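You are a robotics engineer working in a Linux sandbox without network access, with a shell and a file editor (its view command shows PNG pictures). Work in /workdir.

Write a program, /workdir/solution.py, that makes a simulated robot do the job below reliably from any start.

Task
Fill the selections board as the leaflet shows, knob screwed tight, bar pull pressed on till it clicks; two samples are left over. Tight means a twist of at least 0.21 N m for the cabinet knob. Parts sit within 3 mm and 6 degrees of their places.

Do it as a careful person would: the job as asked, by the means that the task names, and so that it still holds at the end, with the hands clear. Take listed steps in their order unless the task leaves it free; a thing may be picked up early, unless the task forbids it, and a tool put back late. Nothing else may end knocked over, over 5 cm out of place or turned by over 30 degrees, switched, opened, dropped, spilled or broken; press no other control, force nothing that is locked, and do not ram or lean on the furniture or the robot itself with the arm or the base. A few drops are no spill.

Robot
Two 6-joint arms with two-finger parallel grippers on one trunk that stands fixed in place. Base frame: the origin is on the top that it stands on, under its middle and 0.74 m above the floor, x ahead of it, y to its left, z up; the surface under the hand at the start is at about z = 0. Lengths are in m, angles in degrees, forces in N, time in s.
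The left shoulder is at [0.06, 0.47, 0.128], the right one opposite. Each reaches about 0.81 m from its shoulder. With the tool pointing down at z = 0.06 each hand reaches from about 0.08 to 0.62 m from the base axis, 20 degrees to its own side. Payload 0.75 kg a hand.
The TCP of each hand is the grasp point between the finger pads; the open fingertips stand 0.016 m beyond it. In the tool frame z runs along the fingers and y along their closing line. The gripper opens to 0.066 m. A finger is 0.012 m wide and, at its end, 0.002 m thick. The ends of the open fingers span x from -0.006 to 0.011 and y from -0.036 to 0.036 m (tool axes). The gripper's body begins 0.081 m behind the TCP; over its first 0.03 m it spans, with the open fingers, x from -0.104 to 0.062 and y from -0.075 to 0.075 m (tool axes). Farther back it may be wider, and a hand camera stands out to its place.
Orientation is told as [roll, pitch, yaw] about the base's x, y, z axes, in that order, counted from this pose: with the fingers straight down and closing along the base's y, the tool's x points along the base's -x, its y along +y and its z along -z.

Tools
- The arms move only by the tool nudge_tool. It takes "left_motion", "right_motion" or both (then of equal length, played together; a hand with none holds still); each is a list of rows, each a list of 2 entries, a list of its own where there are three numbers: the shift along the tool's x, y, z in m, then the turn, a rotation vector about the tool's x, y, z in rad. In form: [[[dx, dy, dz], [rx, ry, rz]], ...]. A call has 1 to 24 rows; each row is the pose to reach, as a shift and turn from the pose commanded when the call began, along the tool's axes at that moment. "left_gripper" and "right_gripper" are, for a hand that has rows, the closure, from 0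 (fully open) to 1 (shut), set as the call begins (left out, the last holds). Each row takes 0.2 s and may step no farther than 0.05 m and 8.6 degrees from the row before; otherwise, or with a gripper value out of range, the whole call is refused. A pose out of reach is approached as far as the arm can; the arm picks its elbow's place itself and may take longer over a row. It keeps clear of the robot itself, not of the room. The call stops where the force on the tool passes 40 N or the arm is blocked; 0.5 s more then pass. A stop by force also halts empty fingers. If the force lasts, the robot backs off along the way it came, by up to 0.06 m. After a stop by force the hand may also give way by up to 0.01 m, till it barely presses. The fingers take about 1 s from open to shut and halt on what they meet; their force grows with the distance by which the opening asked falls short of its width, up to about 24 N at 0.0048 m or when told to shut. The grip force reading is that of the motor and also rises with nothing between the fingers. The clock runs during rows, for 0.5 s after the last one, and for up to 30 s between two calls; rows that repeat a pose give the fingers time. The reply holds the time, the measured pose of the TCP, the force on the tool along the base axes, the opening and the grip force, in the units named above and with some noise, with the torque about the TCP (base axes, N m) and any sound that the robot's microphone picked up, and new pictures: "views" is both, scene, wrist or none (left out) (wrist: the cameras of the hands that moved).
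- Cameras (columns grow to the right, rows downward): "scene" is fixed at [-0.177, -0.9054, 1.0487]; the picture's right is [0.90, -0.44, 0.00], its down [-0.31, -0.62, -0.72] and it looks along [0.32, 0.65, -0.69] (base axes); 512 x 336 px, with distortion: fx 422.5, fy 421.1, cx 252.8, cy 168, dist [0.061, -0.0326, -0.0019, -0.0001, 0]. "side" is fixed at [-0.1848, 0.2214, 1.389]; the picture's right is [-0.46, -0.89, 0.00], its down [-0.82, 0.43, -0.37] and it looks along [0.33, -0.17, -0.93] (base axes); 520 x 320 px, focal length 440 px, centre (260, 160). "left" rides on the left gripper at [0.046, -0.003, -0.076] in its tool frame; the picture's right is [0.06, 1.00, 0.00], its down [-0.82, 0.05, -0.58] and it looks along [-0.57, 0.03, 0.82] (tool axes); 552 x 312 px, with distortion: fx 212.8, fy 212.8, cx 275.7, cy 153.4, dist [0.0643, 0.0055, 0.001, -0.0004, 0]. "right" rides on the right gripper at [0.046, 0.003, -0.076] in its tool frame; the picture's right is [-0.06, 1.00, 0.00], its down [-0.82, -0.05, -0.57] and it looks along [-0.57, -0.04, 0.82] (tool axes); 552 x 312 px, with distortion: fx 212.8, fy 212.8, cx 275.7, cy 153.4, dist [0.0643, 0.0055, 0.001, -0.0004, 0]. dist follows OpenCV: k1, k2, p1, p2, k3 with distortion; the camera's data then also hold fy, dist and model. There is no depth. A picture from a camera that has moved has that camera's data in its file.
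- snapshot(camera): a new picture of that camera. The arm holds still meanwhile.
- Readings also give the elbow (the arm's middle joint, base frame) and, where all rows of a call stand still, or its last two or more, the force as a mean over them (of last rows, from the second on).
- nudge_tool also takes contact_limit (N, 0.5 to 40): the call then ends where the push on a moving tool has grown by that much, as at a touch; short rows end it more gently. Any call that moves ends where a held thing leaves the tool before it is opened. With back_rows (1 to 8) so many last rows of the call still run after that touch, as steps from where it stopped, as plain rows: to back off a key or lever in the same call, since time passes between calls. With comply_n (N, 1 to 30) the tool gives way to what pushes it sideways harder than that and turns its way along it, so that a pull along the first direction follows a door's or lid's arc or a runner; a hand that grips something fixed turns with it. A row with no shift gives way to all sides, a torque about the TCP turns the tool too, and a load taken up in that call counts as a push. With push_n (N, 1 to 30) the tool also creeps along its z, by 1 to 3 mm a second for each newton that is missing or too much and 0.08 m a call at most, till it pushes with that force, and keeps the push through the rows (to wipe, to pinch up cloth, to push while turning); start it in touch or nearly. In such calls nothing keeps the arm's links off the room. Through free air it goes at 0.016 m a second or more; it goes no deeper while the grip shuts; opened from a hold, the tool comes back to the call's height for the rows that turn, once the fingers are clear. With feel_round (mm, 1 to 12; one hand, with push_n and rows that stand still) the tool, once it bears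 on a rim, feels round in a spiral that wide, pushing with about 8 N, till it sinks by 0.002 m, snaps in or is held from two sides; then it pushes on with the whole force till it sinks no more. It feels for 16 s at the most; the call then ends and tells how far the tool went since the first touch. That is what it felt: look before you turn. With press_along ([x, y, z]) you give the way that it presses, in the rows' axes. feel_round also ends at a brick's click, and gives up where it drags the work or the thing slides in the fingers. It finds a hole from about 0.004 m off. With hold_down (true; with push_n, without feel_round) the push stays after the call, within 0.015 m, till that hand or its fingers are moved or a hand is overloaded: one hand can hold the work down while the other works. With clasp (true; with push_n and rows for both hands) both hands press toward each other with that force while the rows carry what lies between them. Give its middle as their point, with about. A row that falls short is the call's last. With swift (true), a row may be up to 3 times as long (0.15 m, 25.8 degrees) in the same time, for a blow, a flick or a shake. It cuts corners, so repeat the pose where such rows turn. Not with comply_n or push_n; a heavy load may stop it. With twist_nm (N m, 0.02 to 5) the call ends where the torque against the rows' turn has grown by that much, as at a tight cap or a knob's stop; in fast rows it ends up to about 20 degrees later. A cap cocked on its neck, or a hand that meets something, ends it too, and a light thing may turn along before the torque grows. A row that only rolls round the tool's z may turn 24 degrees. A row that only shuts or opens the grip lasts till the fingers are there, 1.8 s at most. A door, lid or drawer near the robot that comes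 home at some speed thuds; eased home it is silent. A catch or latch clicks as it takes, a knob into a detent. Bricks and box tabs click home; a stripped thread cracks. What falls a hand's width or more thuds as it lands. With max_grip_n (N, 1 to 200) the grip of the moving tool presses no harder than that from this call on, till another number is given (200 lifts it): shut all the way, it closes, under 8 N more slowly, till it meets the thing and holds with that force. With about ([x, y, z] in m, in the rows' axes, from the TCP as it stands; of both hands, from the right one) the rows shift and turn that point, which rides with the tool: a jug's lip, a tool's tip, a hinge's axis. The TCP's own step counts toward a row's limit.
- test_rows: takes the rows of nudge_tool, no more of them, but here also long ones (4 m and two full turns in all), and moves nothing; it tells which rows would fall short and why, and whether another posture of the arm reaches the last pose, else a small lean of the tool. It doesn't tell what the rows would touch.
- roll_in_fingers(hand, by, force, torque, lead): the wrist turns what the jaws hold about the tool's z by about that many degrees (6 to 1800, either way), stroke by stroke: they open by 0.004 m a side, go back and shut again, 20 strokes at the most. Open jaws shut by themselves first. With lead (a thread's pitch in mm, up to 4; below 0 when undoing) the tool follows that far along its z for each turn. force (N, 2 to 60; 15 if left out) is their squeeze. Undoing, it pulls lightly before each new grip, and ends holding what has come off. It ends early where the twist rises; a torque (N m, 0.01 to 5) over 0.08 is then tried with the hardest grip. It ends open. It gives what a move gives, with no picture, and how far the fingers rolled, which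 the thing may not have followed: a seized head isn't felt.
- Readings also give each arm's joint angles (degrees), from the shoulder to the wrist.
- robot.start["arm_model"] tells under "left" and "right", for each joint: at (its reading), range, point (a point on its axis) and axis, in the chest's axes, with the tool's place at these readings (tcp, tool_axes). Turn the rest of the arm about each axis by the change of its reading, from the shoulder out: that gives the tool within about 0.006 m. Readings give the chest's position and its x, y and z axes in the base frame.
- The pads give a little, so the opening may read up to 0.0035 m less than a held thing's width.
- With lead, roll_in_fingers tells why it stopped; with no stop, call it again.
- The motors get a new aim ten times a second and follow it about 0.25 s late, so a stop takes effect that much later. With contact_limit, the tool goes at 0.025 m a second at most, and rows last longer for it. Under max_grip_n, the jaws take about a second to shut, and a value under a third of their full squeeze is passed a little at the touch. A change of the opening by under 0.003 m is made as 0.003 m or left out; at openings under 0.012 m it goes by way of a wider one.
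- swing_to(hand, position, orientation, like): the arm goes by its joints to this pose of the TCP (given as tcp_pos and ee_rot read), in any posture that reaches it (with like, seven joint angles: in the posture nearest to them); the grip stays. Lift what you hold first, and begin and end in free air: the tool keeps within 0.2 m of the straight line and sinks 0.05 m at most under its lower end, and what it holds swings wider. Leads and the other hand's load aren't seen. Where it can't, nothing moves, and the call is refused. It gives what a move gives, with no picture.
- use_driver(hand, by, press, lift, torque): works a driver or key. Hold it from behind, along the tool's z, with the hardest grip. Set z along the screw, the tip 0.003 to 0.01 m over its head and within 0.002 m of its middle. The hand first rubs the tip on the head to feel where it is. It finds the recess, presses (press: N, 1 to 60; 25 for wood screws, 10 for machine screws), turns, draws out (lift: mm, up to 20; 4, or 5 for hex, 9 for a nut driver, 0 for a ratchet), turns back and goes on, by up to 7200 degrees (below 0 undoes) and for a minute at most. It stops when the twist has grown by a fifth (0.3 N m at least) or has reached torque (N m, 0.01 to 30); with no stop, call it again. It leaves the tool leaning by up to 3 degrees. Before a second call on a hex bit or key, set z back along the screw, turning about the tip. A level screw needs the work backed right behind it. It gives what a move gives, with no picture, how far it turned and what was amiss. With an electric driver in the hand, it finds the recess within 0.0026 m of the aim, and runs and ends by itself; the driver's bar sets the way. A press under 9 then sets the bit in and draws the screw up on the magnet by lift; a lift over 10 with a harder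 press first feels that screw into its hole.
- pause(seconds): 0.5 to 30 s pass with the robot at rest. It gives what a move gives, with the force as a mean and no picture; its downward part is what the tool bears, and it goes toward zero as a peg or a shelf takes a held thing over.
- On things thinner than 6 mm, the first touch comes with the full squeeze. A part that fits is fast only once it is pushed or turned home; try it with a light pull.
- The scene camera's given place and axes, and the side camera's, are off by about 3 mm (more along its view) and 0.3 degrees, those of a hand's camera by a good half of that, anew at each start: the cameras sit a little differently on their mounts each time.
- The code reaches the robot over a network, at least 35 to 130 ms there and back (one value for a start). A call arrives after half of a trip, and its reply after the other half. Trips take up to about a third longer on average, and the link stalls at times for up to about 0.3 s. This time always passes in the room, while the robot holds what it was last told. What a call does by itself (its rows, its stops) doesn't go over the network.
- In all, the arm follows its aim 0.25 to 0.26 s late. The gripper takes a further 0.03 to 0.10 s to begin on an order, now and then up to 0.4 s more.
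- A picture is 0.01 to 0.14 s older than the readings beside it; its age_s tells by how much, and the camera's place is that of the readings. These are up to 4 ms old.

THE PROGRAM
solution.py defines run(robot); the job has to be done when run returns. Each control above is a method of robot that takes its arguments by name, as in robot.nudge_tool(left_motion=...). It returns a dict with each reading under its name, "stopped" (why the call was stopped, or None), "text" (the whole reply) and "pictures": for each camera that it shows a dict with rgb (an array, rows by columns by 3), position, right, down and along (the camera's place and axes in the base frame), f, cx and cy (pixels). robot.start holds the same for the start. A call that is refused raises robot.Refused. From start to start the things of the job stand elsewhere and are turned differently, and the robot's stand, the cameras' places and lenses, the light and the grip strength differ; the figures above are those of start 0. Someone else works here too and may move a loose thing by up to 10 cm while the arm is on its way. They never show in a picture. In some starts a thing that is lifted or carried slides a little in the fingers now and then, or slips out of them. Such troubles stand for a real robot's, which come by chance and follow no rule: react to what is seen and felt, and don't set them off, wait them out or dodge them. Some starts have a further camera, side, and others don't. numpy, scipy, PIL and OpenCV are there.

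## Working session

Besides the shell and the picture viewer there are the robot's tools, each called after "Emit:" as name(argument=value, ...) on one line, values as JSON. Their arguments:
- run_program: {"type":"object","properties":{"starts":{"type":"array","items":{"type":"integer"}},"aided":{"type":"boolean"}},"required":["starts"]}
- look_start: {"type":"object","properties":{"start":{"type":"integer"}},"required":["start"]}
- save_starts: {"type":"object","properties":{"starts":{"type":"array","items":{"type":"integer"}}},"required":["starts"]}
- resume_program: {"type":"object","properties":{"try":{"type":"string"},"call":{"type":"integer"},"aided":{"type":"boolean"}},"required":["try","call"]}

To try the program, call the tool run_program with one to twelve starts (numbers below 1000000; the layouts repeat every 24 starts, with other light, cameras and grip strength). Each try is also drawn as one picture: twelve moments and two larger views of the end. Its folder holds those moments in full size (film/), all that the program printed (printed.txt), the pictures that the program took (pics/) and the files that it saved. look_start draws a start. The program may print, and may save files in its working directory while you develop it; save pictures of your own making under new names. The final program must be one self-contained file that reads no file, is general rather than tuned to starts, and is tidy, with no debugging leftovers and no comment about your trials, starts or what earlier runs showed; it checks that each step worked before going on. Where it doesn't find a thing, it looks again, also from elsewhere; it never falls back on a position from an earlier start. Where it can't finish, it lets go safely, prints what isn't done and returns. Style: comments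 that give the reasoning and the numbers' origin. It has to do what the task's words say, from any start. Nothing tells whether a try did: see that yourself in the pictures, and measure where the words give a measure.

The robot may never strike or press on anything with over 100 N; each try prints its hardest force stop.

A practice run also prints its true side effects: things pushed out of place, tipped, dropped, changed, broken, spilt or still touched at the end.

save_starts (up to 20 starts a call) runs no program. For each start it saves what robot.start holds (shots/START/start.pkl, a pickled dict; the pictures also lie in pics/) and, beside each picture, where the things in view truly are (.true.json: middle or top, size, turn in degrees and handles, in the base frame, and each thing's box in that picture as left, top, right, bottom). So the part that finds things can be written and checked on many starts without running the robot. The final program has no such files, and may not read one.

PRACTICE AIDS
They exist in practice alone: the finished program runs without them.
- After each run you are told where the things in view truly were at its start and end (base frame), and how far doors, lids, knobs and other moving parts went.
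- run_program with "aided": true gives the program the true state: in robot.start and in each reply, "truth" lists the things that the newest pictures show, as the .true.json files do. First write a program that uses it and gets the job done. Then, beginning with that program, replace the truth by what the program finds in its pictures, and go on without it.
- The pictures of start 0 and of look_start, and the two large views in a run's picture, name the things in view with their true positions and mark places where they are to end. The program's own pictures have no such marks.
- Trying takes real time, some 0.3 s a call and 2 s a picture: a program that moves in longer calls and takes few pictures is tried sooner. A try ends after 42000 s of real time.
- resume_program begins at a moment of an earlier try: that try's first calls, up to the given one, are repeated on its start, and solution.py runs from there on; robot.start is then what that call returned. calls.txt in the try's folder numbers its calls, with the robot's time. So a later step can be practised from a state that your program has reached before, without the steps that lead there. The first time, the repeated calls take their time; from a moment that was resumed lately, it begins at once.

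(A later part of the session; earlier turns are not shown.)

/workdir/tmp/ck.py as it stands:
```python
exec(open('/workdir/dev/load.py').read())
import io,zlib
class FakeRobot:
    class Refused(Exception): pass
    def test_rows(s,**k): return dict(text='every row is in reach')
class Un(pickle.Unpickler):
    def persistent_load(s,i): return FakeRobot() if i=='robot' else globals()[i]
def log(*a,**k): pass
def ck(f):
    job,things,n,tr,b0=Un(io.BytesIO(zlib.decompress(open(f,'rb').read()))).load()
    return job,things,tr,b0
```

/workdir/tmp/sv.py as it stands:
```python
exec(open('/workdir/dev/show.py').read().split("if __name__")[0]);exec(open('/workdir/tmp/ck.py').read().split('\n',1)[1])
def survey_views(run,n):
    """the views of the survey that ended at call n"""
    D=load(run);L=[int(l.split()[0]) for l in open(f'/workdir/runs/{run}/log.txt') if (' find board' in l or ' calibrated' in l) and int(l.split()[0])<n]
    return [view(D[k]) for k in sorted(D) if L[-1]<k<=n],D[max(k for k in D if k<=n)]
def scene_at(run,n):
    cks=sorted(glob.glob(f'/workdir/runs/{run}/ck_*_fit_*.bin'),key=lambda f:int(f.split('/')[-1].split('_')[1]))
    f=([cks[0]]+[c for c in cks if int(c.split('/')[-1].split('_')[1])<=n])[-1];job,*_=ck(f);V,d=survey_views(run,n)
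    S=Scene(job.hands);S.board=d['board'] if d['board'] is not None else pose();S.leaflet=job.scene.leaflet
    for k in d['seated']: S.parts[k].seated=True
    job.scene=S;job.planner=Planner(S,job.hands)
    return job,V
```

```bash
cd /workdir && cat src/40_parts.py
```

```text
# --------------------------------------------------------------------------------------
# The parts: their colours and shapes, and fitting them to pictures
# --------------------------------------------------------------------------------------
# Mean and spread of log brightness, warmth and greenness, each against the table's own.
# Taken that way they hold for every camera and light. Shade makes the first spread wide.
COLOURS = {
    "table": ((-0.15, 0.01, 0.0), (0.3, 0.04, 0.012)),
    "board": ((-0.4, -0.25, -0.05), (0.3, 0.04, 0.015)),
    "other": ((-0.5, 0.0, 0.0), (1.0, 0.5, 0.15)),
    "oak": ((-0.33, 0.41, 0.03), (0.22, 0.08, 0.02)),
    "walnut": ((-0.95, 0.31, -0.05), (0.22, 0.08, 0.02)),
    "marble": ((0.0, -0.14, -0.04), (0.22, 0.04, 0.012)),
    "granite": ((-1.35, -0.1, -0.06), (0.35, 0.09, 0.025)),
    "ash": ((-0.5, -0.12, -0.04), (0.18, 0.04, 0.012)),
    "teal": ((-0.58, -0.72, 0.21), (0.25, 0.15, 0.05)),
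    "orange": ((-0.47, 0.68, -0.08), (0.25, 0.13, 0.025)),
    "green": ((-0.5, -0.08, 0.18), (0.25, 0.05, 0.025)),
    "blue": ((-0.85, -0.72, -0.1), (0.3, 0.1, 0.025)),
    "yellow": ((-0.35, 0.74, 0.25), (0.22, 0.09, 0.025)),
    "pink": ((-0.33, 0.17, -0.19), (0.22, 0.07, 0.025)),
    "brass": ((-0.6, 0.7, 0.16), (0.4, 0.12, 0.025)),
}


def table_colour(views):
    """The logs of the table's colour, from the pictures' steep looks at the board's surroundings."""
    grid = np.mgrid[-0.16:0.16:0.01, -0.35:0.35:0.01, 0:1].reshape(3, -1).T
    grid = grid[(abs(grid[:, :2]) > np.array(BOARD_SIZE) / 2 + 15 * MM).any(axis=1)]
    values = []
    for view in views:
        uv = view.project(grid)
        steep = view.clear(uv) & (unit(view.pose[:3, 3] - grid)[:, 2] > 0.6)
        values.append(sample(view.logs(), uv[None])[0][steep])
    return np.median(np.concatenate(values), axis=0)


def read_colours(view, table):
    """Give a view the chance of each colour at each pixel, and channels for finding edges."""
    logs = cv2.GaussianBlur(view.logs(), (0, 0), 0.7) - np.float32(table)
    fits = {}
    for name, (mean, spread) in COLOURS.items():
        distance = (((logs - np.float32(mean)) / np.float32(spread)) ** 2).sum(axis=-1)
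        fits[name] = (1 + distance / 5) ** -4 / np.float32(np.prod(spread))
    total = sum(fits.values())
    # Glare pales the glossy parts, brass can look like oak, and yellow in shade like brass.
    passes_for = {"teal": {"other": 0.7}, "orange": {"other": 0.5}, "yellow": {"brass": 0.5},
                  "brass": {"oak": 0.7, "other": 0.4}}
    if view.pose[2, 3] < 0.2:  # this low, the gripper's shadow makes marble as grey as ash
        passes_for["marble"] = {"ash": 1.0}
    for name, fit in fits.items():
        kindred = sum(share * fits[kin] for kin, share in passes_for.get(name, {}).items())
        view.chances[name] = np.uint8(255 * (fit + kindred) / total + 0.5)
    r, g, b = np.moveaxis(view.rgb.astype(np.float32) / np.float32(np.exp(table[0])), -1, 0)
    view.opponents = np.dstack([(r + g + b) / 3, 1.5 * (r - b), 2 * g - r - b])


class Body:
    """A union of convex pieces, each given by rings of corners, anticlockwise, from below."""

    def __init__(self, *pieces, spacing=2.5 * MM):
        self.pieces = [grid.reshape(-1, 3) for grid in pieces]
        self.corners = np.concatenate(self.pieces)
        self.low, self.high = self.corners.min(axis=0), self.corners.max(axis=0)
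        self.middle = (self.low + self.high) / 2
        self.radius = np.linalg.norm(self.corners - self.middle, axis=1).max()
        rows, self.planes = [], []
        for grid, corners in zip(pieces, self.pieces):
            ahead = np.roll(grid, -1, axis=1)
            walls = unit(np.cross(ahead[1:] - grid[1:], grid[1:] - grid[:-1]))
            cap = np.broadcast_to(UP, walls[:1].shape)
            faces = np.concatenate([-cap, walls, cap])
            level = (grid, ahead, faces[:-1], faces[1:])
            rising = (grid[:-1], grid[1:], np.roll(walls, 1, axis=1), walls)
            for group in (level, rising):
                for a, b, one, other in zip(*(x.reshape(-1, 3) for x in group)):
                    count = max(1, int(np.linalg.norm((b - a) / spacing)))
                    rows += [(a + (k + 0.5) / count * (b - a), unit(b - a), one, other)
                             for k in range(count)]
            normals = np.vstack([-UP, walls.reshape(-1, 3), UP])
            self.planes.append((normals, (corners @ normals.T).max(axis=0)))
        # Points along all edges, each with the edge's direction and the two faces that meet there.
        self.points, self.tangents, self.one, self.other = np.array(rows).transpose(1, 0, 2)

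    def distances(self, points):
        """How far each point is from the body, a little less off its corners; below zero inside."""
        gaps = [(points @ normals.T - offsets).max(axis=-1) for normals, offsets in self.planes]
        return np.min(gaps, axis=0)

    def pierced(self, points, eye, beyond, margin=-0.2 * MM):
        """Whether the sight lines to points meet a piece before them, or (beyond) anywhere."""
        hit = np.zeros(len(points), bool)
        for normals, offsets in self.planes:
            gap, rate = offsets + margin - normals @ eye, (points - eye) @ normals.T + 1e-12
            enter = np.where(rate < 0, gap / rate, 0).max(axis=1)
            leave = np.where(rate > 0, gap / rate, np.inf if beyond else 1).min(axis=1)
            hit |= enter < leave
        return hit

    def edges(self, eye):
        """The outline (label 1) and the sharp creases (label 0) as seen from eye."""
        sight = eye - self.points
        one, other = (sight * self.one).sum(axis=1) > 0, (sight * self.other).sum(axis=1) > 0
        outline = (one != other) & ~self.pierced(self.points, eye, True)
        crease = (one & other & ((self.one * self.other).sum(axis=1) < 0.9)
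                  & ~self.pierced(self.points, eye, False))
        across = unit(np.cross(self.tangents, sight))
        across *= np.sign((across * (self.one + self.other)).sum(axis=1, keepdims=True))
        return Edges(self.points, self.tangents, across, outline.astype(int))[outline | crease]

    def tops(self, eye, up, gap):
        """Points gap inside the rims of the upturned faces that are seen from eye."""
        face, beside = np.vstack([self.one, self.other]), np.vstack([self.other, self.one])
        points = np.vstack([self.points, self.points])
        cosine = (face * beside).sum(axis=1, keepdims=True)
        keep = ((face @ up > 0.8) & ((unit(eye - points) * face).sum(axis=1) > 0.2)
                & (cosine[:, 0] < 0.9))
        points = (points - gap * unit(beside - cosine * face))[keep]
        return points[~self.pierced(points, eye, False)]


def stack(*rings):
    """A piece of a body from (polygon, height) pairs."""
    return np.array([np.c_[polygon, np.full(len(polygon), z)] for polygon, z in rings])


def prism(polygon, height, foot=0.0):
    return stack((polygon, foot), (polygon, height))


def bevelled(polygon, height, bevel, foot=0.0):
    """A prism with its upper and lower edges bevelled; the polygon's corners must be alike."""
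    sides = unit(np.roll(polygon, -1, axis=0) - polygon)
    before = np.roll(sides, 1, axis=0)
    inner = polygon + bevel * unit(sides - before) / np.sqrt((1 + sides[0] @ before[0]) / 2)
    return stack((inner, foot), (polygon, foot + bevel), (polygon, height - bevel), (inner, height))


def disc(diameter):
    return regular(diameter, 32)


class Part:
    """A loose thing. Its frame is that of its seated attitude, the origin under its middle."""

    def __init__(self, name, colour, body, period, width, rests=(pose(),), narrow=None, tilts=(90, 50)):
        self.name, self.colour, self.body = name, colour, body
        self.period = period  # the turn about z after which it looks the same; 0 if round
        self.height = body.high[2]
        self.widths = width, narrow or self.height  # between the fingers, as a rule and when upset
        self.rests = rests  # the usual ways in which it lies on a level top
        # A fall can leave it upset, on its edge, head or back. Poised, it is past tipping out of that.
        self.fallen, self.poised = (self.tilted(tilt * DEG) for tilt in tilts)
        self.pose = None  # where it was last seen
        self.seated = False

    @property
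    def upset(self):
        return self.pose is not None and bool(self.pose[2, 2] < self.fallen[2, 2] + 0.35)

    @property
    def width(self):
        return self.widths[self.upset]

    def tilted(self, tilt):
        """Its pose on a level top when it is tilted over one of its long sides."""
        axes = turn(0, tilt) @ turn(2, 90 * DEG * (self.period == 60 * DEG))  # a hexagon's flats face x
        T = pose(-axes @ self.body.middle, axes)
        return shifted(T, -self.lowest(T) * UP)

    def off(self, T, seat):
        """At T, how far its highest corner is above where it belongs, and its middle beside that."""
        gaps = apply(T, self.body.corners) - apply(seat, self.body.corners)
        return gaps[:, 2].max(), np.linalg.norm(gaps.mean(axis=0)[:2])

    def middle(self, T):
        return apply(T, self.body.middle[None])[0]

    def right_side_up(self, T):
        """T, or the same turned over if it is upside down and the part is alike on both faces."""
        alike = len(self.body.pieces) == 1
        return T @ pose(self.height * UP, turn(0, np.pi)) if alike and T[2, 2] < 0 else T

    def lowest(self, T):
        return apply(T, self.body.corners)[:, 2].min()

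    def twins(self):
        """The turns that leave it the same, for a round part in steps of 15 degrees."""
        return flat_pose(0, 0, 0, np.arange(0, 2 * np.pi - 1e-6, self.period or 15 * DEG))


POST = 32 * MM  # from the pull's middle to each of its posts


def make_parts():
    # The bevels are those with which fits of seated parts come out at their true height.
    slab = Body(bevelled(rectangle(110 * MM, 46 * MM), 19 * MM, 0.4 * MM))
    square = Body(bevelled(rectangle(45 * MM, 45 * MM), 20 * MM, 0.8 * MM))
    hexagon = Body(bevelled(regular(42 * MM, 6), 18 * MM, 0.8 * MM))
    puck = Body(bevelled(disc(38 * MM), 18 * MM, 1.2 * MM))
    plate = Body(prism(disc(34 * MM), 10 * MM))
    head = [(disc(across * MM), z * MM) for across, z in ((30, 15.5), (32, 17.5), (32, 25.6), (26.3, 29))]
    knob = Body(prism(disc(17.2 * MM), 16 * MM), stack(*head))
    pull = Body(bevelled(rectangle(100 * MM, 12.2 * MM), 33 * MM, 1.1 * MM, 20.2 * MM),
                *(prism(rectangle(12.8 * MM, 12.8 * MM) + [x, 0], 22 * MM) for x in (-POST, POST)),
                spacing=np.array([2.5, 0.7, 2.5]) * MM)  # its short ends have to count in a fit, too
    on_its_side = pose([0, 16.5 * MM, 6.5 * MM], turn(0, 90 * DEG))
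    toppled = pose([-16 * MM, 0, 8.6 * MM], turn(1, 69 * DEG))  # on the rims of its stem and head
    parts = ([Part(name, name, slab, 180 * DEG, 46 * MM) for name in ("oak", "walnut", "ash")]
             + [Part(name, name, square, 90 * DEG, 45 * MM) for name in ("marble", "granite")]
             + [Part(name, name, hexagon, 60 * DEG, 42 * MM) for name in ("teal", "orange")]
             + [Part(name, name, puck, 0, 38 * MM) for name in ("green", "blue", "yellow", "pink")]
             + [Part("backplate", "brass", plate, 0, 34 * MM),
                Part("knob", "brass", knob, 0, 32 * MM, (pose(), toppled), 17.2 * MM, (180, 75)),
                Part("pull", "brass", pull, 180 * DEG, 13 * MM, (pose(), on_its_side), 13 * MM, (180, 125))])
    return {part.name: part for part in parts}


def stepped(T, frame, steps):
    """T after steps that are told in, and turn about the origin of, frame."""
    return frame @ moved(pose(), steps) @ inverse(frame) @ T


def seen_edges(part, view, T):
    return part.body.edges(apply(inverse(T), view.pose[None, :3, 3])[0])


def colour_scores(part, views, T, poses):
    """For poses near T: is the part's colour just inside its top and not just outside its outline?

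    The sides don't count: they lie in shade or mirror the table. But a round part that has tipped
    over has no top to speak of, and is judged all round."""
    sums, counts, sizes = np.zeros((2, len(poses))), np.zeros((2, len(poses))), np.zeros((2, 1))
    for view in views:
        eye = apply(inverse(T), view.pose[None, :3, 3])[0]
        gap = 2.2 * np.linalg.norm(eye) / view.focal[0]  # 2.2 px clear an edge's blur
        edges = part.body.edges(eye)
        inside, outside = ((edges.points + way * gap * edges.outward)[edges.labels == 1] for way in (-1, 1))
        if part.period or abs(T[2, 2]) > 0.8:
            inside = part.body.tops(eye, T[2, :3], gap)
        for k, points in enumerate((inside, outside)):
            if len(points):
                uv = view.pixels(apply(inverse(view.pose) @ poses, points))
                clear = view.clear(uv)
                sums[k] += (view.chance(part.colour, uv) * clear).sum(axis=1)
                counts[k] += clear.sum(axis=1)
                sizes[k] += len(points)
    inner, outer = sums / np.maximum(counts, 1)
    return (inner - outer) * np.minimum(counts / (0.25 * sizes + 1), 1).prod(axis=0)


def edge_scores(part, views, T, poses):
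    """For poses near T, from 0 to 1: how much do the pictures change across the part's edges?"""
    sums, counts = np.zeros((2, len(poses)))
    for view in views:
        edges = seen_edges(part, view, T)
        _, normal = view.normals(inverse(view.pose) @ T, edges)
        uv = view.pixels(apply(inverse(view.pose) @ poses, edges.points))
        rise = np.linalg.norm(sample(view.opponents, uv + 0.6 * normal)
                              - sample(view.opponents, uv - 0.6 * normal), axis=-1)
        sums += (view.clear(uv) * rise / (rise + 0.08)).sum(axis=1)
        counts += view.clear(uv).sum(axis=1)
    return sums / np.maximum(counts, 25)


def edge_and_colour_scores(part, views, T, poses):
    return edge_scores(part, views, T, poses) + 0.3 * colour_scores(part, views, T, poses)


def search_edges(part, views, T, frame, spread):
    """The pose within about spread of T at which the part's edges and colour show best."""
    free = np.eye(6)[np.asarray(spread) > 0]
    step = evolve(lambda steps, _: edge_and_colour_scores(part, views, T, stepped(T, frame, steps @ free)),
                  free @ spread, 5, 1500, 300)
    return stepped(T, frame, step @ free)


def match_colour(part, views, T, frame, spread, rounds=5):
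    """The pose within about spread of T whose outline best rings the part's colour."""
    free = np.eye(6)[np.asarray(spread) > 0]
    step = evolve(lambda steps, _: colour_scores(part, views, T, stepped(T, frame, steps @ free)),
                  free @ spread, rounds, 100 * len(free), 40 * len(free))
    T = stepped(T, frame, step @ free)
    return T, colour_scores(part, views, T, T[None])[0]


def match_edges(part, views, T, frame, spread, start=None, sunk=-1.0, creases=False):
    """The pose within about spread of T that fits the pictures' edges, sought from start.

    With it comes the share of its outline, and of its creases if asked, that lies on an edge.
    The part's edges up to the height sunk are taken to be hidden in a recess."""
    spread = np.maximum(spread, 1e-7)
    step = np.zeros(6) if start is None else difference(inverse(frame) @ start @ inverse(T) @ frame, pose())
    for reach in (3, 2.5, 2, 1.5):
        now, matches = stepped(T, frame, step), []
        for view in views:
            edges = seen_edges(part, view, now)
            uv, normal = view.normals(inverse(view.pose) @ now, edges)
            seen = view.clear(uv) & (edges.points[:, 2] > sunk)
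            if seen.any():
                steps, rise = profiles(view.opponents, uv[seen], normal[seen], reach)
                offset, height = nearest_peak(steps, np.linalg.norm(rise, axis=-1), reach)
                matches.append((view, edges[seen], uv[seen] + offset[:, None] * normal[seen],
                                normal[seen], np.clip(height / 0.1, 0, 1) * (height > 0.035)))
        if not matches:
            return T, 0.0
        trust = np.concatenate([match[4] for match in matches])
        counted = creases | (np.concatenate([match[1].labels for match in matches]) == 1)

        def misses(steps):
            poses = stepped(T, frame, step + steps)
            return np.hstack([((view.pixels(apply(inverse(view.pose) @ poses, edges.points)) - found)
                               * normal).sum(axis=-1) for view, edges, found, normal, _ in matches])

        for _ in range(3):
            miss, jacobian = slopes(misses, 6)
            weight = trust / (1 + (miss / (0.35 * reach)) ** 2)
            step = step - np.linalg.solve(jacobian.T @ (jacobian * weight[:, None]) + np.diag(spread**-2),
                                          jacobian.T @ (weight * miss) + step / spread**2)
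        share = ((abs(miss) < 0.9) & (trust > 0) & counted).sum() / max(counted.sum(), 25)
    return stepped(T, frame, step), share
```

```bash
cd /workdir && cat src/60_plan.py; cat tmp/drop.py; echo ------; cat tmp/drop2.py; cat dev/dsum.sh
```

```text
# --------------------------------------------------------------------------------------
# Planning: which hand takes a part how, by way of which places, and along which path
# --------------------------------------------------------------------------------------
PAD = np.array([3.8 * MM, 0, TIP])  # midway between the fingertips, in the tool's frame
ROOMY = 40 * MM  # more room than this is not told apart
FIRST_TURN = 255 * DEG  # the wrist's turn that works the knob onto its stud before it is let go


def grid(xs, ys, zs):
    return np.stack(np.meshgrid(xs, ys, zs), axis=-1).reshape(-1, 3) * MM


def finger_points(opening):
    """Points over both fingers, which taper from their feet to a tip of 12 by 2.5 mm."""
    z = np.array([16, 13, 10, 7, 4, 0, -5, -12, -20, -30, -41, -60])
    back, front, thick = (np.interp(z, [-81, -41, 16], sizes)
                          for sizes in ([-35, -23, -2], [35, 26, 10], [42, 31, 2.5]))
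    points = np.vstack([np.c_[back + share * (front - back), outer * thick, z] for share, outer in
                        ((0, 0), (0, 1), (0.25, 1), (0.5, 1), (0.75, 1), (1, 1), (1, 0))])
    points = points * MM + [0, opening / 2, 0]
    return np.vstack([points, points * [1, -1, 1]])


# The gripper's body as the robot's description gives it, its camera, and the wrist behind it.
HOUSING = np.vstack([grid(np.linspace(-104, 62, 9), np.linspace(-75, 75, 8), [-81]),
                     grid([-104, 62], np.linspace(-75, 75, 6), [-111]),
                     grid(np.linspace(-70, 30, 4), [-75, 75], [-111]),
                     grid([32, 58], [-16, 16], [-71]),
                     grid([-70, 0, 62], [-60, 0, 60], [-140]), grid([-45, 0, 45], [-45, 0, 45], [-190])])


def clearance(tools, points, obstacles, overhang=False):
    """For each pose of the tool, how far these points of it stay from the obstacles.

    With overhang, what is lower than all the points does not count. The table is granted
    10 mm: its height is well known, and a part that is set down touches it first."""
    points = apply(tools, points)
    low, high = points.min(axis=1), points.max(axis=1)
    room = np.minimum(low[:, 2] + 10 * MM, ROOMY)
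    for body, T in obstacles:
        corners = apply(T, body.corners)
        near = ((low < corners.max(axis=0) + ROOMY) & (high > corners.min(axis=0) - ROOMY)).all(axis=1)
        if overhang:
            near &= low[:, 2] < corners[:, 2].max()
        local = apply(inverse(T), points[near])
        close = ((local > body.low - ROOMY) & (local < body.high + ROOMY)).all(axis=-1)
        distances = np.full(close.shape, ROOMY)
        distances[close] = body.distances(local[close])
        room[near] = np.minimum(room[near], distances.min(axis=1))
    return room


def shortage(have, want, least):
    """A cost that is 1 at want, grows fast below it and is endless below least."""
    return np.where(have > least, (want / np.maximum(have, least)) ** 2, np.inf)


class Grasp:
    """The tool's pose in a part's frame, what it costs, and whether it can seat the part."""

    def __init__(self, tip, axes, cost=0.0, seats=True, on_tool=PAD):
        self.tool = pose(np.array(tip) * MM - axes @ on_tool, axes)
        self.cost, self.seats = cost, seats


def grasps(part):
    if part.name == "knob":
        # To seat it, the fingers go round its whole head, with the wrist's axis on its own. The
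        # slanting grasps, of which the most upright is best, serve to move it or to stand it up.
        tilt = np.arccos(np.clip(part.pose[2, 2], -1, 1))
        return [Grasp([0, 0, 12], tool_axes(0), on_tool=TIP * UP)] + [
            Grasp([0, 0, 21.5], tool_axes(0, lean), ((abs(lean) - tilt) / (30 * DEG)) ** 2, False,
                  PAD - 7 * MM * UP) for lean in np.array([-70, -55, -40, -20, 20, 35, 45, 55, 70]) * DEG]
    leans = np.array([0, -10, 10, -20, 20, -30, 30, -40, 40]) * DEG
    # Leaning forward costs more: the camera then looks flatly along the table.
    costs = (leans / np.where(leans > 0, 22 * DEG, 30 * DEG)) ** 2
    if part.name != "pull":
        # The fingertips end 3 mm above a recess's rim.
        # A slab is held 20 mm off its middle, so that the camera sees both of its ends. Where
        # there is no room for that, it is taken by either end and brought to a better place.
        places = [(-20, 0), (-42, 3), (42, 3)] if part.period == 180 * DEG else [(0, 0)]
        tip = 4 if part.name == "backplate" else min(part.height / MM - 9, 10)
        yaw = 90 * DEG if part.period == 60 * DEG else 0  # a hexagon's flats face x
        return [Grasp([along, 0, tip + 6 * abs(np.sin(lean))], tool_axes(yaw, lean), cost + extra,
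                      not extra and abs(lean) < 35 * DEG)
                for along, extra in places for lean, cost in zip(leans, costs)
                if part.name != "backplate" or abs(lean) < 25 * DEG]
    # Upright, the bar is held off its middle for the same reason.
    found = [Grasp([-16, 0, 21], tool_axes(0, lean), cost) for lean, cost in zip(leans[:3], costs)]
    lying = part.rests[1][:3, :3].T
    for yaw in (0, np.pi):
        found += [Grasp([along, -3 + 6 * abs(np.sin(lean)), 26.5], lying @ tool_axes(yaw, lean),
                        cost + 2 * bool(along), False)
                  for along in (0, -14, 14) for lean, cost in zip(leans[:7], costs)]
    # To stand it up, the fingers take a post, closing along the bar. Slanting by 36 degrees while
    # it lies and by 54 once it stands, the gripper's body stays just clear of the table.
    slanted = lying @ tool_axes(-90 * DEG, -36 * DEG)
    return found + [Grasp([x / MM, -0.8, 8], slanted, 0.0, False, np.array([-1.3 * MM, 0, TIP]))
                    for x in (-POST, POST)]


def righting_grasps(part):
    """Ways to take an upset part near its top: by the knob's stem, the pull's post, or its faces."""
    # The knob has to be turned by 105 degrees, and the gripper's body lets it lean 46 and 59.
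    along, depth, yaw, leans = {"knob": (0, 4.5, 90, (-46, -25, 0, 25)),
                                "pull": (POST, 6, 90, (-25, 0, 25))}.get(part.name, (0, 8, 0, (-20, 0, 20)))
    back = inverse(part.fallen)
    top = apply(part.fallen, part.body.corners)[:, 2].max()
    tip = apply(back, np.array([[along, 0, top - depth * MM]]))[0] / MM
    return [Grasp(tip, back[:3, :3] @ tool_axes((yaw + half) * DEG, lean * DEG), (lean / 30) ** 2, False,
                  PAD - 4 * MM * UP) for half in (0, 180) for lean in leans]


class Hold:
    """One hand's fingers round a part that is at pose, and how far they open there."""

    def __init__(self, hand, grasp, pose, opening):
        self.hand, self.grasp, self.pose, self.opening = hand, grasp, pose, opening
        self.tool = pose @ grasp.tool
        self.way = hand.way_up(self.tool)


class Planner:
    RELAY = 3.0  # the cost of putting a part down and taking it up again

    def __init__(self, scene, hands):
        self.scene, self.hands = scene, hands

    def board_in_view(self, hand, tools):
        """How much of the board's pattern the camera sees ahead of the fingers; 1 is plenty."""
        local = apply(inverse(tools @ hand.mount()) @ self.scene.board, BOARD_EDGES.points[::4])
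        uv = hand.lens.pixels(local)
        shown = hand.lens.clear(uv) & (uv[..., 1] < hand.lens.centre[1] + 20) & (local[..., 2] > 0)
        return (shown * (0.1 / np.maximum(local[..., 2], 0.08)) ** 2).sum(axis=1) / 30

    def rate(self, hand, part, tools, at_seat):
        """The cost of each of these poses of the tool, and the opening that suits it."""
        # Approaches begin 65 mm higher, and at 25 mm they still sweep by about 10 mm.
        midway, risen = (pose(tools[:, :3, 3] + height * hand.way_up(tools), tools[:, :3, :3])
                         for height in (25 * MM, 65 * MM))
        costs = shortage(np.minimum(hand.reaches(tools), hand.reaches(risen)), 10 * DEG, 3.5 * DEG)
        # Far out, a jerk of the shoulder moves the tool by 4 mm; a wound wrist makes for long ways.
        far = np.linalg.norm(tools[:, :2, 3] - hand.shoulder[:2], axis=1)
        costs += (np.maximum(far - 0.5, 0) / 0.08) ** 2 + 0.3 * np.nan_to_num(hand.wound(tools) / np.pi) ** 2
        costs += (tools[:, 2, 1] / 0.2) ** 2  # the fingers should close level
        if at_seat and part.name == "knob":
            costs[hand.wound(tools) > 165 * DEG - FIRST_TURN] = np.inf
        openings, some = np.zeros(len(tools)), np.isfinite(costs)
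        if some.any():
            tools, obstacles = tools[some], self.scene.obstacles(part)
            room = np.minimum(*(clearance(T, HOUSING, obstacles) for T in (tools, risen[some])))
            costs[some] += shortage(room, 13 * MM, 6 * MM)
            # The tool swerves by up to 5 mm as it lifts, so the fingers open wide where they can.
            widths = part.width + np.array([18, 12, 8]) * MM
            tight = np.array([shortage(clearance(tools, fingers, obstacles, True), 4 * MM, MM)
                              + shortage(clearance(midway[some], fingers, self.scene.robot), 10 * MM, 4 * MM)
                              for fingers in map(finger_points, widths)]) + [[0], [0.4], [1.2]]
            costs[some] += tight.min(axis=0)
            openings[some] = widths[tight.argmin(axis=0)]
            if at_seat:
                costs[some] += 0.5 / (0.2 + self.board_in_view(hand, tools))
        return costs, openings

    def relay_poses(self, part):
        """A few roomy places, handy for one arm or for both, in every attitude."""
        places, room = self.scene.free_places(part)
        if not len(places):
            return []
        # An arm works best about 0.4 m from its shoulder.
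        strain = [abs(np.linalg.norm(places - hand.shoulder[:2], axis=1) - 0.4) for hand in self.hands]
        chosen = []
        for awkward in strain + [np.maximum(*strain)]:
            merit = np.minimum(room, 70 * MM) - 0.3 * awkward
            for _ in range(2):
                chosen.append(places[merit.argmax()])
                merit[np.linalg.norm(places - chosen[-1], axis=1) < 80 * MM] -= 1
        if part.upset:
            rests = part.fallen, part.poised
        else:
            rests = part.rests[:1] if part.pose[2, 2] > 0.5 else part.rests  # what stands is not laid down
        return [flat_pose(*at, 0, yaw) @ rest for at in np.unique(chosen, axis=0) for rest in rests
                for yaw in np.arange(0, (part.period if rest[2, 2] > 0.9 else 2 * np.pi) or 1e-3, 30 * DEG)]

    def table_of_costs(self, part, poses, ways, seat=None):
        """Costs and openings by pose of the part, way of holding it and twin of that pose."""
        twins = np.array(poses)[:, None] @ part.twins()
        costs, openings = np.full((2, len(poses), len(ways), twins.shape[1]), np.inf)
        for k, (hand, grasp) in enumerate(ways):
            if grasp.seats or not seat:
                rated = self.rate(hand, part, (twins @ grasp.tool).reshape(-1, 4, 4), seat)
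                costs[:, k], openings[:, k] = np.reshape(rated, (2, len(poses), -1))
        return twins, costs + np.array([grasp.cost for _, grasp in ways])[:, None], openings

    def at_seat(self, part, ways):
        # At its seat a part is reckoned 2 mm high: it may drop the last bit.
        seat = shifted(self.scene.board @ self.scene.seat(part), 2 * MM * UP)
        return self.table_of_costs(part, [seat], ways, True)

    def best_at_seat(self, part, choices):
        """The best hold on a seated part with one of these grasps."""
        ways = [(hand, grasp) for hand in self.hands for grasp in choices]
        (twins,), (costs,), (openings,) = self.at_seat(part, ways)
        if np.isinf(costs.min()):
            raise Trouble(f"no hand can get at the {part.name} on the board")
        way, twin = np.unravel_index(costs.argmin(), costs.shape)
        return Hold(*ways[way], shifted(twins[twin], -2 * MM * UP), openings[way, twin])

    def next_move(self, part, possible):
        """The holds at which to take a part and to let it go, and whether that is its seat.

        Holds that the test possible turns down are left out."""
        choices = righting_grasps(part) if part.upset else grasps(part)
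        ways = [(hand, grasp) for hand in self.hands for grasp in choices]
        tables = [self.table_of_costs(part, [part.pose], ways), self.at_seat(part, ways)]
        relays = self.relay_poses(part)
        # For an upset part the plan ends where it is poised: nobody knows just where it will settle.
        ends = [False, True] + [part.upset and np.isclose(T[2, 2], part.poised[2, 2]) for T in relays]
        tables += [self.table_of_costs(part, relays, ways)] if relays else []
        twins, costs, openings = (np.concatenate(column) for column in zip(*tables))
        for _ in range(40):
            best = costs.min(axis=2)
            # What is still to pay once the part lies at each pose: 0 is its start and 1 its seat.
            onward = np.where(ends, 0.0, np.inf)
            for _ in range(2 * bool(relays)):
                again = self.RELAY + (best[2:] + (best + onward[:, None]).min(axis=0)).min(axis=1)
                onward[2:] = np.minimum(onward[2:], again)
            total = best[0] + best + onward[:, None]
            if np.isinf(total.min()):
                break
            target, way = np.unravel_index(total.argmin(), total.shape)
            holds = []
            for k in (0, target):
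                twin = costs[k, way].argmin()
                hold = Hold(*ways[way], twins[k, twin], openings[k, way, twin])
                hold.cost = total.min()  #D
                if not possible(hold):
                    log('refused', part.name, k, way, twin)  #D
                    costs[k, way, twin] = np.inf
                    break
                holds.append(hold)
            else:
                return *holds, target == 1
        raise Trouble(f"no hand can take the {part.name} from where it is to its place")

    def outlooks(self, hand, at):
        """Up to three poses of the tool that show a place from close by, and from different sides."""
        yaws, leans = (angles.ravel() * DEG for angles in np.meshgrid(np.arange(0, 360, 15), [20, 5, -10]))
        eye = apply(hand.mount(), 0.19 * unit(np.array([[0, -0.25, 1]])))[0]  # just beyond the fingertips
        axes = tool_axes(yaws, leans)
        tools = pose(at - axes @ eye, axes)
        room = clearance(tools, np.vstack([HOUSING, finger_points(OPEN)]), self.scene.obstacles())
        merits, chosen = np.where((room > 20 * MM) & (hand.reaches(tools) > 6 * DEG), 1 + leans, 0), []
        while len(chosen) < 3 and merits.max() > 0:
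            chosen.append(tools[merits.argmax()])
            merits[abs(wrap(yaws - yaws[merits.argmax()])) < 80 * DEG] = 0
        return chosen

    def way_out(self, hand):
        """The level step, if one is needed, that keeps a part from catching on a neighbour as it rises."""
        steps = np.c_[np.vstack([[0, 0], regular(13 * MM, 12)]), np.zeros(13)]
        points = np.vstack([finger_points(hand.width), apply(hand.grip, hand.held.body.points)])
        tools = pose(hand.tool[:3, 3] + steps + 5 * MM * UP, hand.tool[:3, :3])
        room = clearance(tools, points, self.scene.obstacles(hand.held), True)
        return steps[room.argmax()] * (room.max() > room[0] + 2 * MM)

    def route(self, hand, goal, then=(), must=False):
        """Rows from where the hand is to goal.

        None if every path is too tight, or if the controller would not go on to the poses then.
        With must, the least tight one will do."""
        if hand.reaches(goal) < 0:
            return None
        points = np.vstack([HOUSING, finger_points(hand.width)[::2]])
        if hand.held:
            points = np.vstack([points, apply(hand.grip, hand.held.body.points[::5])])
        obstacles = self.scene.obstacles(hand.held)
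        found, roomy = [], False
        for count, (path, detour) in enumerate(paths(hand, goal)):
            room = clearance(np.array(path), points, obstacles)
            roomy |= room.min() > min(room[0], room[-1], 16 * MM) - 2 * MM
            if must or room.min() > min(room[0], room[-1], 6 * MM) - MM:
                danger = ((20 * MM / np.maximum(room, MM)) ** 3 - (20 * MM / ROOMY) ** 3).sum()
                found.append((danger + detour, path))
            if roomy and count >= 11:
                break
        for _, path in sorted(found, key=lambda entry: entry[0])[:12 if must else 3]:
            if hand.allowed(path, then):
                self.last_room = clearance(np.array(path), points, obstacles)  #D
                return path
        return None


def paths(hand, goal):
    """Ways to goal that go up, across by the joints, and down, each with a cost for its detour.

    Twelve plain ones come first. The others bend at random, for the gripper's wide body may have
    to turn sooner, later or elsewhere so as not to swing into the leaflet or the mast."""
    random = np.random.default_rng(0)
    for bent in [False] + [True] * 6:
        for height in (70 * MM, 100 * MM, 140 * MM, 200 * MM):
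            a, b = (highest(hand, T, height) for T in (hand.aim, goal))
            for fold in (0, 0.5, 1):
                if not bent:
                    across = hand.arc(b, a, fold)
                else:
                    first, last = hand.joints_for(np.array([a, b]))
                    q = first + random.uniform(0, 1, 4)[[0, 1, 1, 2, 1, 3]] * (last - first)
                    q[0] += random.uniform(-1, 1) * 35 * DEG
                    via = hand.tool_at(q + fold * random.uniform() * np.nan_to_num(FOLDED - q))
                    across = hand.arc(via, a) + hand.arc(b, via)
                # The arm trails its aim, so it waits a row at each corner.
                path = hand.line(a, 15 * MM) + across + [b] + hand.line(goal, 15 * MM, b)
                yield path, 20 * height + 2 * fold


def above(tool, height=40 * MM, way=UP):
    return shifted(tool, height * way)


def highest(hand, tool, height):
    """The tool raised to this height, or as far toward it as the arm reaches."""
    poses = pose(tool[:3, 3] + np.linspace(0, max(height - tool[2, 3], 0), 12)[:, None] * UP, tool[:3, :3])
    margins = hand.reaches(poses)
    return poses[np.cumprod(margins > min(2 * DEG, margins[0] - 0.5 * DEG)).sum() - 1]


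DROPPED={};RNG=[None]
_move=Hand.move;_travel=Job.travel
def travel(self,hand,goal,must=False):
    p=hand.held
    if RNG[0] is None: RNG[0]=np.random.default_rng(int(abs(hand.base()[0,3])*1e7)%100000)
    if p is None or DROPPED.get(p.name,0)>=NDROP.get(p.name,1) or p.pose[2,2]<0.9 and p.name!='pull': return _travel(self,hand,goal,must)
    path=self.planner.route(hand,goal)
    if not path: return _travel(self,hand,goal,must)
    DROPPED[p.name]=DROPPED.get(p.name,0)+1
    k=int(RNG[0].uniform(0,0.9)*len(path))+1
    hand.move(path[:k]);at=hand.tool@hand.grip
    hand.held=None;rest=(path[k:]+[path[-1]]*3)[:4]
    hand.play(rest,**{hand.side+'_gripper':float(np.clip(1-(p.width+6*MM)/OPEN,0,1))});p.pose=None
    log('DROP',p.name,'from',(at[:3,3]*1000).round());self.last_drop=p.name
    raise Trouble(f'the {p.name} was let go')
Job.travel=travel
NDROP={'knob':3,'pull':1,'backplate':2}
_survey=Job.seek
def survey(self,part):
    _survey(self,part)
    n=getattr(self,'current',None)
    if n:
        p=self.scene.parts[n]
        log('LANDED' if getattr(self,'last_drop',None) else 'RESURVEY',n,truth(n),'| seen',None if p.pose is None else ((apply(p.pose,p.body.middle[None])[0]*1000).round(),round(np.degrees(np.arccos(np.clip(p.pose[2,2],-1,1)))),round(p.score,2)));self.last_drop=None
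Job.seek=survey
_fit=Job.fit
def fit(self,part):
    self.current=part.name
    try:
        try: _fit(self,part)
        except Trouble as e:
            if not DROPPED.get(part.name,0)>1: raise
            log("EXTRA");self.take_stock(part);_fit(self,part)
    except Trouble as e:
        log('FAILED',part.name,e,truth(part.name));self.let_go()
Job.fit=fit
------
DROPPED={};RNG=[None]
_move=Hand.move;_travel=Job.travel
def travel(self,hand,goal,must=False):
    p=hand.held
    if RNG[0] is None: RNG[0]=np.random.default_rng(int(abs(hand.base()[0,3])*1e7)%100000)
    if p is None or DROPPED.get(p.name,0)>=NDROP.get(p.name,1) or p.pose[2,2]<0.9 and p.name!='pull': return _travel(self,hand,goal,must)
    path=self.planner.route(hand,goal)
    if not path: return _travel(self,hand,goal,must)
    DROPPED[p.name]=DROPPED.get(p.name,0)+1
    k=int(RNG[0].uniform(0,0.9)*len(path))+1
    hand.move(path[:k]);at=hand.tool@hand.grip
    hand.held=None;rest=(path[k:]+[path[-1]]*3)[:4]
    hand.play(rest,**{hand.side+'_gripper':float(np.clip(1-(p.width+6*MM)/OPEN,0,1))});p.pose=None
    log('DROP',p.name,'from',(at[:3,3]*1000).round());self.last_drop=p.name
    raise Trouble(f'the {p.name} was let go')
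Job.travel=travel
NDROP={'knob':3,'pull':1,'backplate':2}
_survey=Job.seek
def survey(self,part):
    _survey(self,part)
    n=getattr(self,'current',None)
    if n:
        p=self.scene.parts[n]
        log('LANDED' if getattr(self,'last_drop',None) else 'RESURVEY',n,truth(n),'| seen',None if p.pose is None else ((apply(p.pose,p.body.middle[None])[0]*1000).round(),round(np.degrees(np.arccos(np.clip(p.pose[2,2],-1,1)))),round(p.score,2)));self.last_drop=None
Job.seek=survey
_fit=Job.fit
def fit(self,part):
    self.current=part.name
    try:
        try: _fit(self,part)
        except Trouble as e:
            if not DROPPED.get(part.name,0)>1: raise
            log("EXTRA");self.take_stock(part);_fit(self,part)
    except Trouble as e:
        log('FAILED',part.name,e,truth(part.name));self.let_go()
Job.fit=fit
ORDER[:]=['backplate','knob']
#!/bin/bash
cd /workdir; for r in runs/$1_start*; do echo "== $r"; grep -E "${2:-LANDED|RESURVEY|FAILED|TROUBLE|EXTRA}" $r/log.txt | grep -v "was let go" | sed -E 's/ +/ /g; s/array|np.float64//g; s/[][()]//g; s/\.,/,/g; s/\. / /g' | cut -c1-${3:-120}; done
```

```bash
cd /workdir && ls runs | tail -5; grep -nE "LANDED|RESURVEY|TROUBLE|inspected|fallen|DROP|put " runs/050_start203*/log.txt | sed -E 's/ +/ /g; s/array|np.float64//g; s/[][()]//g' | cut -c1-170 | tail -42; cat tmp/dv.py
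```

```text
049_start204
049_start205
050_start200
050_start203
050_start204
105:505 RESURVEY knob T-178. 89. 15. y-39.0 t180 | seen  37., -97., 34., 139, 1.56
119:523 TROUBLE the fingers have not got hold of the knob T-178. 89. 15. y-39.0 t180 
122:603 fallen 33:1.86 180:2.53 37:1.73 180:2.53 180:2.53 102:1.72 60:1.80 180:2.53 35:1.87 180:2.53 28:1.95
123:603 inspected knob left 3  2. 14.3 22.1 -55.7 -122.5 88.6 2.53
124:603 RESURVEY knob T-178. 89. 15. y-39.0 t180 | seen -178., 89., 14., 180, 1.44
138:626 put knob  0.2 -0.7 0.7 -0.2 -0.1 -0.1
140:701 fallen 71:2.42 71:2.42 71:2.43 141:1.72 71:2.43 126:1.66 71:2.43 143:1.69 71:2.44 134:1.72 71:2.42
141:701 inspected knob left 3 -0.9 -1.2 -0.8 -1.1 1.6 -0.3 2.44
142:701 RESURVEY knob T-229. 163. 13. y-33.0 t69 | seen -229., 162., 13., 71, 1.88
154:721 put knob  0.9 -1. 0.1 -0.3 0.3 0.5
164:738 TROUBLE the knob has slipped out of the fingers T-181. -59. 15. y-153.0 t0 
167:814 fallen 0:2.58 0:2.57 0:2.57 0:2.58 0:2.58 0:2.58 109:1.77 64:1.92 0:2.58 0:2.58 0:2.54
168:814 inspected knob right 3  0.2 -0.2 -0.1 -0.1 -0.2 -11.7 2.58
169:814 RESURVEY knob T-181. -59. 15. y-153.0 t0 | seen -181., -59., 14., 0, 1.83
179:833 DROP knob from  37. -98. 105.
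180:833 TROUBLE the knob was let go T -11. -130. 45. y-22.0 t180 
183:911 fallen 25:1.79 24:1.68 23:1.66 109:1.59 20:1.65 25:1.70 99:1.59 14:1.67 180:2.27 102:1.63 81:1.57
184:911 inspected knob right 3  -12.9 0.4 34.7 -128.9 -79.1 -48.3 2.27
185:911 LANDED knob T -11. -130. 45. y-22.0 t180 | seen  -11., -130., 44., 180, 1.54
197:931 put knob -1. 0.8 -1.4 0.1 -0.1 0.4
199:1004 fallen 70:2.32 70:2.31 71:2.32 70:2.33 70:2.30 171:1.75 70:2.31 170:1.79 145:1.67 123:1.58 70:2.31
200:1004 inspected knob right 3  0. -0.8 1.3 -101. -36.2 -39.8 2.33
201:1004 RESURVEY knob T-205. -108. 13. y163.0 t69 | seen -205., -108., 13., 70, 1.76
213:1023 put knob  0.7 0.3 -1.1 0. 0. -0.2
223:1041 DROP knob from  40. -98. 106.
224:1041 TROUBLE the knob was let go T 36. -143. 45. y121.0 t180 
227:1119 fallen 29:1.58 31:1.65 51:1.53 26:1.66 30:1.64 164:1.79 87:1.46 180:2.27 180:2.30 107:1.52 56:1.45
228:1119 inspected knob right 3  -11. -15.2 27.7 -26. -125.6 -82.  2.3
229:1119 LANDED knob T 36. -143. 45. y121.0 t180 | seen  36., -143., 44., 180, 1.69
240:1138 put knob -0.8 0.1 -2.8 0.2 -0.4 0.5
242:1211 fallen 67:2.32 67:2.33 67:2.31 67:2.32 164:1.68 67:2.27 67:2.26 158:1.68 74:1.98 67:2.32 116:1.63
243:1211 inspected knob right 3  0.4 -0.1 -0.2 -71.5 -48.1 -35.1 2.33
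244:1211 RESURVEY knob T-206. -104. 13. y-14.0 t67 | seen -206., -104., 13., 67, 1.79
254:1226 TROUBLE the knob has slipped out of the fingers T-199. -147. 15. y14.0 t0 
258:1303 fallen 0:2.57 0:2.56 0:2.56 0:2.56 0:2.57 0:2.57 116:1.77 0:2.56 70:1.90 131:1.84 135:1.83
259:1303 inspected knob right 3  0. -0.2 -0.1 -0.1 0.1 -3.8 2.57
260:1303 RESURVEY knob T-199. -147. 15. y14.0 t0 | seen -199., -147., 15., 0, 1.42
272:1320 TROUBLE the knob has slipped out of the fingers T-198. -175. 14. y-35.0 t68 
275:1397 fallen 68:2.31 68:2.28 68:2.25 68:2.28 68:2.29 145:1.50 144:1.67 68:2.27 159:1.67 68:2.30 160:1.66
276:1397 inspected knob right 3 -0.1 -0.2 0.1 -0.8 1.4 0.1 2.31
277:1397 RESURVEY knob T-200. -174. 13. y-34.0 t67 | seen -200., -174., 13., 68, 1.86
289:1416 put knob -0.4 0.8 -0.5 0.2 -0.2 0.3
exec(open('/workdir/tmp/sv.py').read())
import re,os
from multiprocessing import Pool
def cases(pat):
    out=[]
    for r in sorted(glob.glob(f'/workdir/runs/{pat}_start*')):
        for l in open(r+'/log.txt'):
            m=re.match(r'(\d+) (LANDED|RESURVEY) (\w+) T\[([^\]]*)\] y(\S+) t(\d+)',l)
            if m: out.append((r.split('/')[-1],int(m[1]),m[3],np.array(m[4].split(),float),int(m[6])))
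    return out
def tilt_of(T): return np.degrees(np.arccos(np.clip(T[2,2],-1,1)))
def prepared(case):
    run,n,name,c,t=case;job,V=scene_at(run,n);S=job.scene
    S.parts[name].handled=True
    return job,V,S,S.parts[name]
def one(case):
    run,n,name,c,t=case;job,V,S,p=prepared(case)
    keep=[k for k,q in S.parts.items() if q.seated or k==name or (q.colour in('brass','yellow') and p.colour in('brass','yellow')) or (q.colour==p.colour)]
    S.parts={k:S.parts[k] for k in keep};t0=time.time();S.read_survey(V);dt=time.time()-t0
    if p.pose is None: return f'{run[-3:]} {n} {name} t{t} MISSING best {max([s for s,q,T in S.candidates if q is p],default=0):.2f}',True,None
    e=apply(p.pose,p.body.middle[None])[0]*1000-c;tl=tilt_of(p.pose)
    dtl=abs(tl-t) if name in('knob','pull') else abs(min(tl,180-tl)-min(t,180-t))
    others=[s for s,q,T in S.candidates if q is p and abs(tilt_of(T)-tl)>25]
    bad=np.linalg.norm(e)>4 or dtl>10
    return f'{run[-3:]} {n} {name} t{t} seen t{tl:.0f} err {e.round(0)} s{p.score:.2f} other {max(others,default=0):.2f} dir {np.degrees(np.arctan2(p.pose[1,2],p.pose[0,2])):.0f} {dt:.0f}s',bad,p.pose
if __name__=='__main__':
    C=[c for c in cases(os.environ.get('PAT','049')) if eval(sys.argv[1] if len(sys.argv)>1 else 'True',dict(name=c[2],t=c[4],run=c[0],n=c[1],c=c[3]))]
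    with Pool(int(os.environ.get('J',4))) as P: R=P.map(one,C,1)
    for line,bad,_ in R:
        if bad or os.environ.get('ALL'): print('BAD' if bad else '   ',line)
    print(sum(r[1] for r in R),'bad of',len(R))
    pickle.dump(list(zip(C,R)),open('/workdir/tmp/dv.pkl','wb'))
```

```bash
cd /workdir && sed -n 85,121p runs/050_start203*/log.txt | sed -E 's/ +/ /g; s/array|np.float64//g; s/[][()]//g' | cut -c1-190; cat tmp/sv.py
```

```text
341 find board  0.3 0.1 -0. 0. 0. 0.  0.9693877551020408
400 survey 202.1 80.3 5.6 oak:-82. 423. 1.1.8 walnut: 94. 238. 1.1.9 ash: 55. 310. 1.1.7 marble:-234. 310. 2.1.8 granite:-118. 239. 1.1.7 teal: 150. -389. -1.1.8 orange: -26. -229. -0.1.8 gr
411 fallen 72:1.76 180:2.54 180:2.53 180:2.52 180:2.54 60:1.69 180:2.53 90:1.68 163:2.06 71:1.79 180:2.53
411 inspected knob right 3  -6.2 11.9 18.5 -62.8 -95. 37.1 2.54
411 LANDED knob T 83. -526. 15. y-65.0 t180 | seen  83., -526., 13., 180, 1.49
413 plan knob right 10.7 lean 0 0 open 35.2 35.2 False -12. 8. 118. 1. 54. -6. 81. 46. 54. 1. 80. 52.
418 lead  0.3 -0.7 1.2 -0.3 -0.1 -0.3  0.05 -0.25 0.14 0.37 -0.33 -0.15
419 loose knob -0.2 -0.1 -0.1 -0. -0. -0.  1.77
420 lead -0.9 0.5 -0.4 0.3 -0.1 0.   0.13 -0.15 -0.05 0.15 -0.18 0.07
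421 lead  0. -0.2 -0.3 0.1 0.1 0.4  0.17 -0.2 -0.02 0.09 -0.21 0.31
422 loose knob  0. 0.1 0.1 -0. 0. -0.  1.69
422 take knob right  0. 0.2 -0.3 0.1 -0.1 0.3 3
423 way out 0. 0. 0.
428 lead -1.6 -1.1 -2.4 -0.4 0.2 -0.1 -0.03 -0.41 -0.17 0.1 -0.3 -0.08
429 lead -0.1 -0.6 -1.6 -0.2 0. 0.  -0.02 -0.45 -0.28 0.09 -0.26 -0.05
430 lead 1.3 0.6 0.9 0.1 0.1 0.2  0.06 -0.48 -0.14 0.04 -0.32 0.13
431 put knob  1. 0.4 -1.9 0. -0.3 -0.1
495 survey 202.1 79.9 5.5 oak:-81. 423. 1.1.8 walnut: 95. 239. 0.1.9 ash: 55. 310. 1.1.7 marble:-234. 310. 1.1.8 granite:-118. 239. 1.1.6 teal: 150. -389. -1.1.7 orange: -26. -229. -0.1.7 gr
505 fallen 72:2.08 156:2.03 157:2.02 158:1.97 139:2.13 154:2.02 141:2.06 74:2.05 70:2.04 75:2.07 71:2.06
505 inspected knob right 3  -0.7 -18.2 11.1 151. -3.6 23.9 2.13
505 RESURVEY knob T-178. 89. 15. y-39.0 t180 | seen  37., -97., 34., 139, 1.56
507 plan knob right 6.2 lean -5 59 open 35.2 35.2 False  50. 28. 82. 2. 75. 6. 113. 17. 135. -79. 60. 149.
512 lead  0.8 -0.1 -0. 0. 0.1 -0.1  0.14 -0.48 0.12 0.05 -0.42 0.04
513 loose knob -0.9 1.8 -0.1 -0. -0. -0.  0.96
514 lead  0.3 -0. 1.1 -0. -0.1 0.1  0.13 -0.45 0.21 0.12 -0.52 0.09
515 lead -0.5 -0.4 -1. -0. 0.2 -0.1  0.16 -0.47 0.14 0.05 -0.5 0.08
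516 loose knob -0.2 -1.1 2.6 -0. 0. -0.  0.94
517 lead -0.6 1.2 -1.1 0. -0. 0.1  0.1 -0.53 0.16 0.04 -0.44 0.06
518 loose knob -2.1 -2.7 5.7 0. -0. 0.  1.33
519 lead  0.3 0.2 1.6 0.1 -0.1 0.3  0.1 -0.48 0.19 0.05 -0.48 0.15
520 loose knob -1. -1.2 2.9 -0. 0. -0.  1.37
521 lead  0.5 0.2 1. 0.3 0. -0.2  0.14 -0.45 0.21 -0.02 -0.47 0.16
522 loose knob -0. -0.2 0.4 -0. 0. -0.  1.42
522 take knob right  0.5 -0.1 0.7 0.2 0.2 -0.1 6
523 TROUBLE the fingers have not got hold of the knob T-178. 89. 15. y-39.0 t180 
531 find board -0.2 0. -0. 0. 0. -0.  0.9796264855687606
590 survey 202.1 79.5 5.6 oak:-82. 424. 1.1.7 walnut: 95. 238. 0.1.9 ash: 55. 310. 1.1.6 marble:-235. 310. 0.1.7 granite:-118. 239. 1.1.6 teal: 150. -389. -1.2.0 orange: -26. -229. -1.1.8 gr
exec(open('/workdir/dev/show.py').read().split("if __name__")[0]);exec(open('/workdir/tmp/ck.py').read().split('\n',1)[1])
def survey_views(run,n):
    """the views of the survey that ended at call n"""
    D=load(run);L=[int(l.split()[0]) for l in open(f'/workdir/runs/{run}/log.txt') if (' find board' in l or ' calibrated' in l) and int(l.split()[0])<n]
    return [view(D[k]) for k in sorted(D) if L[-1]<k<=n],D[max(k for k in D if k<=n)]
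def scene_at(run,n):
    cks=sorted(glob.glob(f'/workdir/runs/{run}/ck_*_fit_*.bin'),key=lambda f:int(f.split('/')[-1].split('_')[1]))
    f=([cks[0]]+[c for c in cks if int(c.split('/')[-1].split('_')[1])<=n])[-1];job,*_=ck(f);V,d=survey_views(run,n)
    S=Scene(job.hands);S.board=d['board'] if d['board'] is not None else pose();S.leaflet=job.scene.leaflet
    for k in d['seated']: S.parts[k].seated=True
    job.scene=S;job.planner=Planner(S,job.hands)
    return job,V
```

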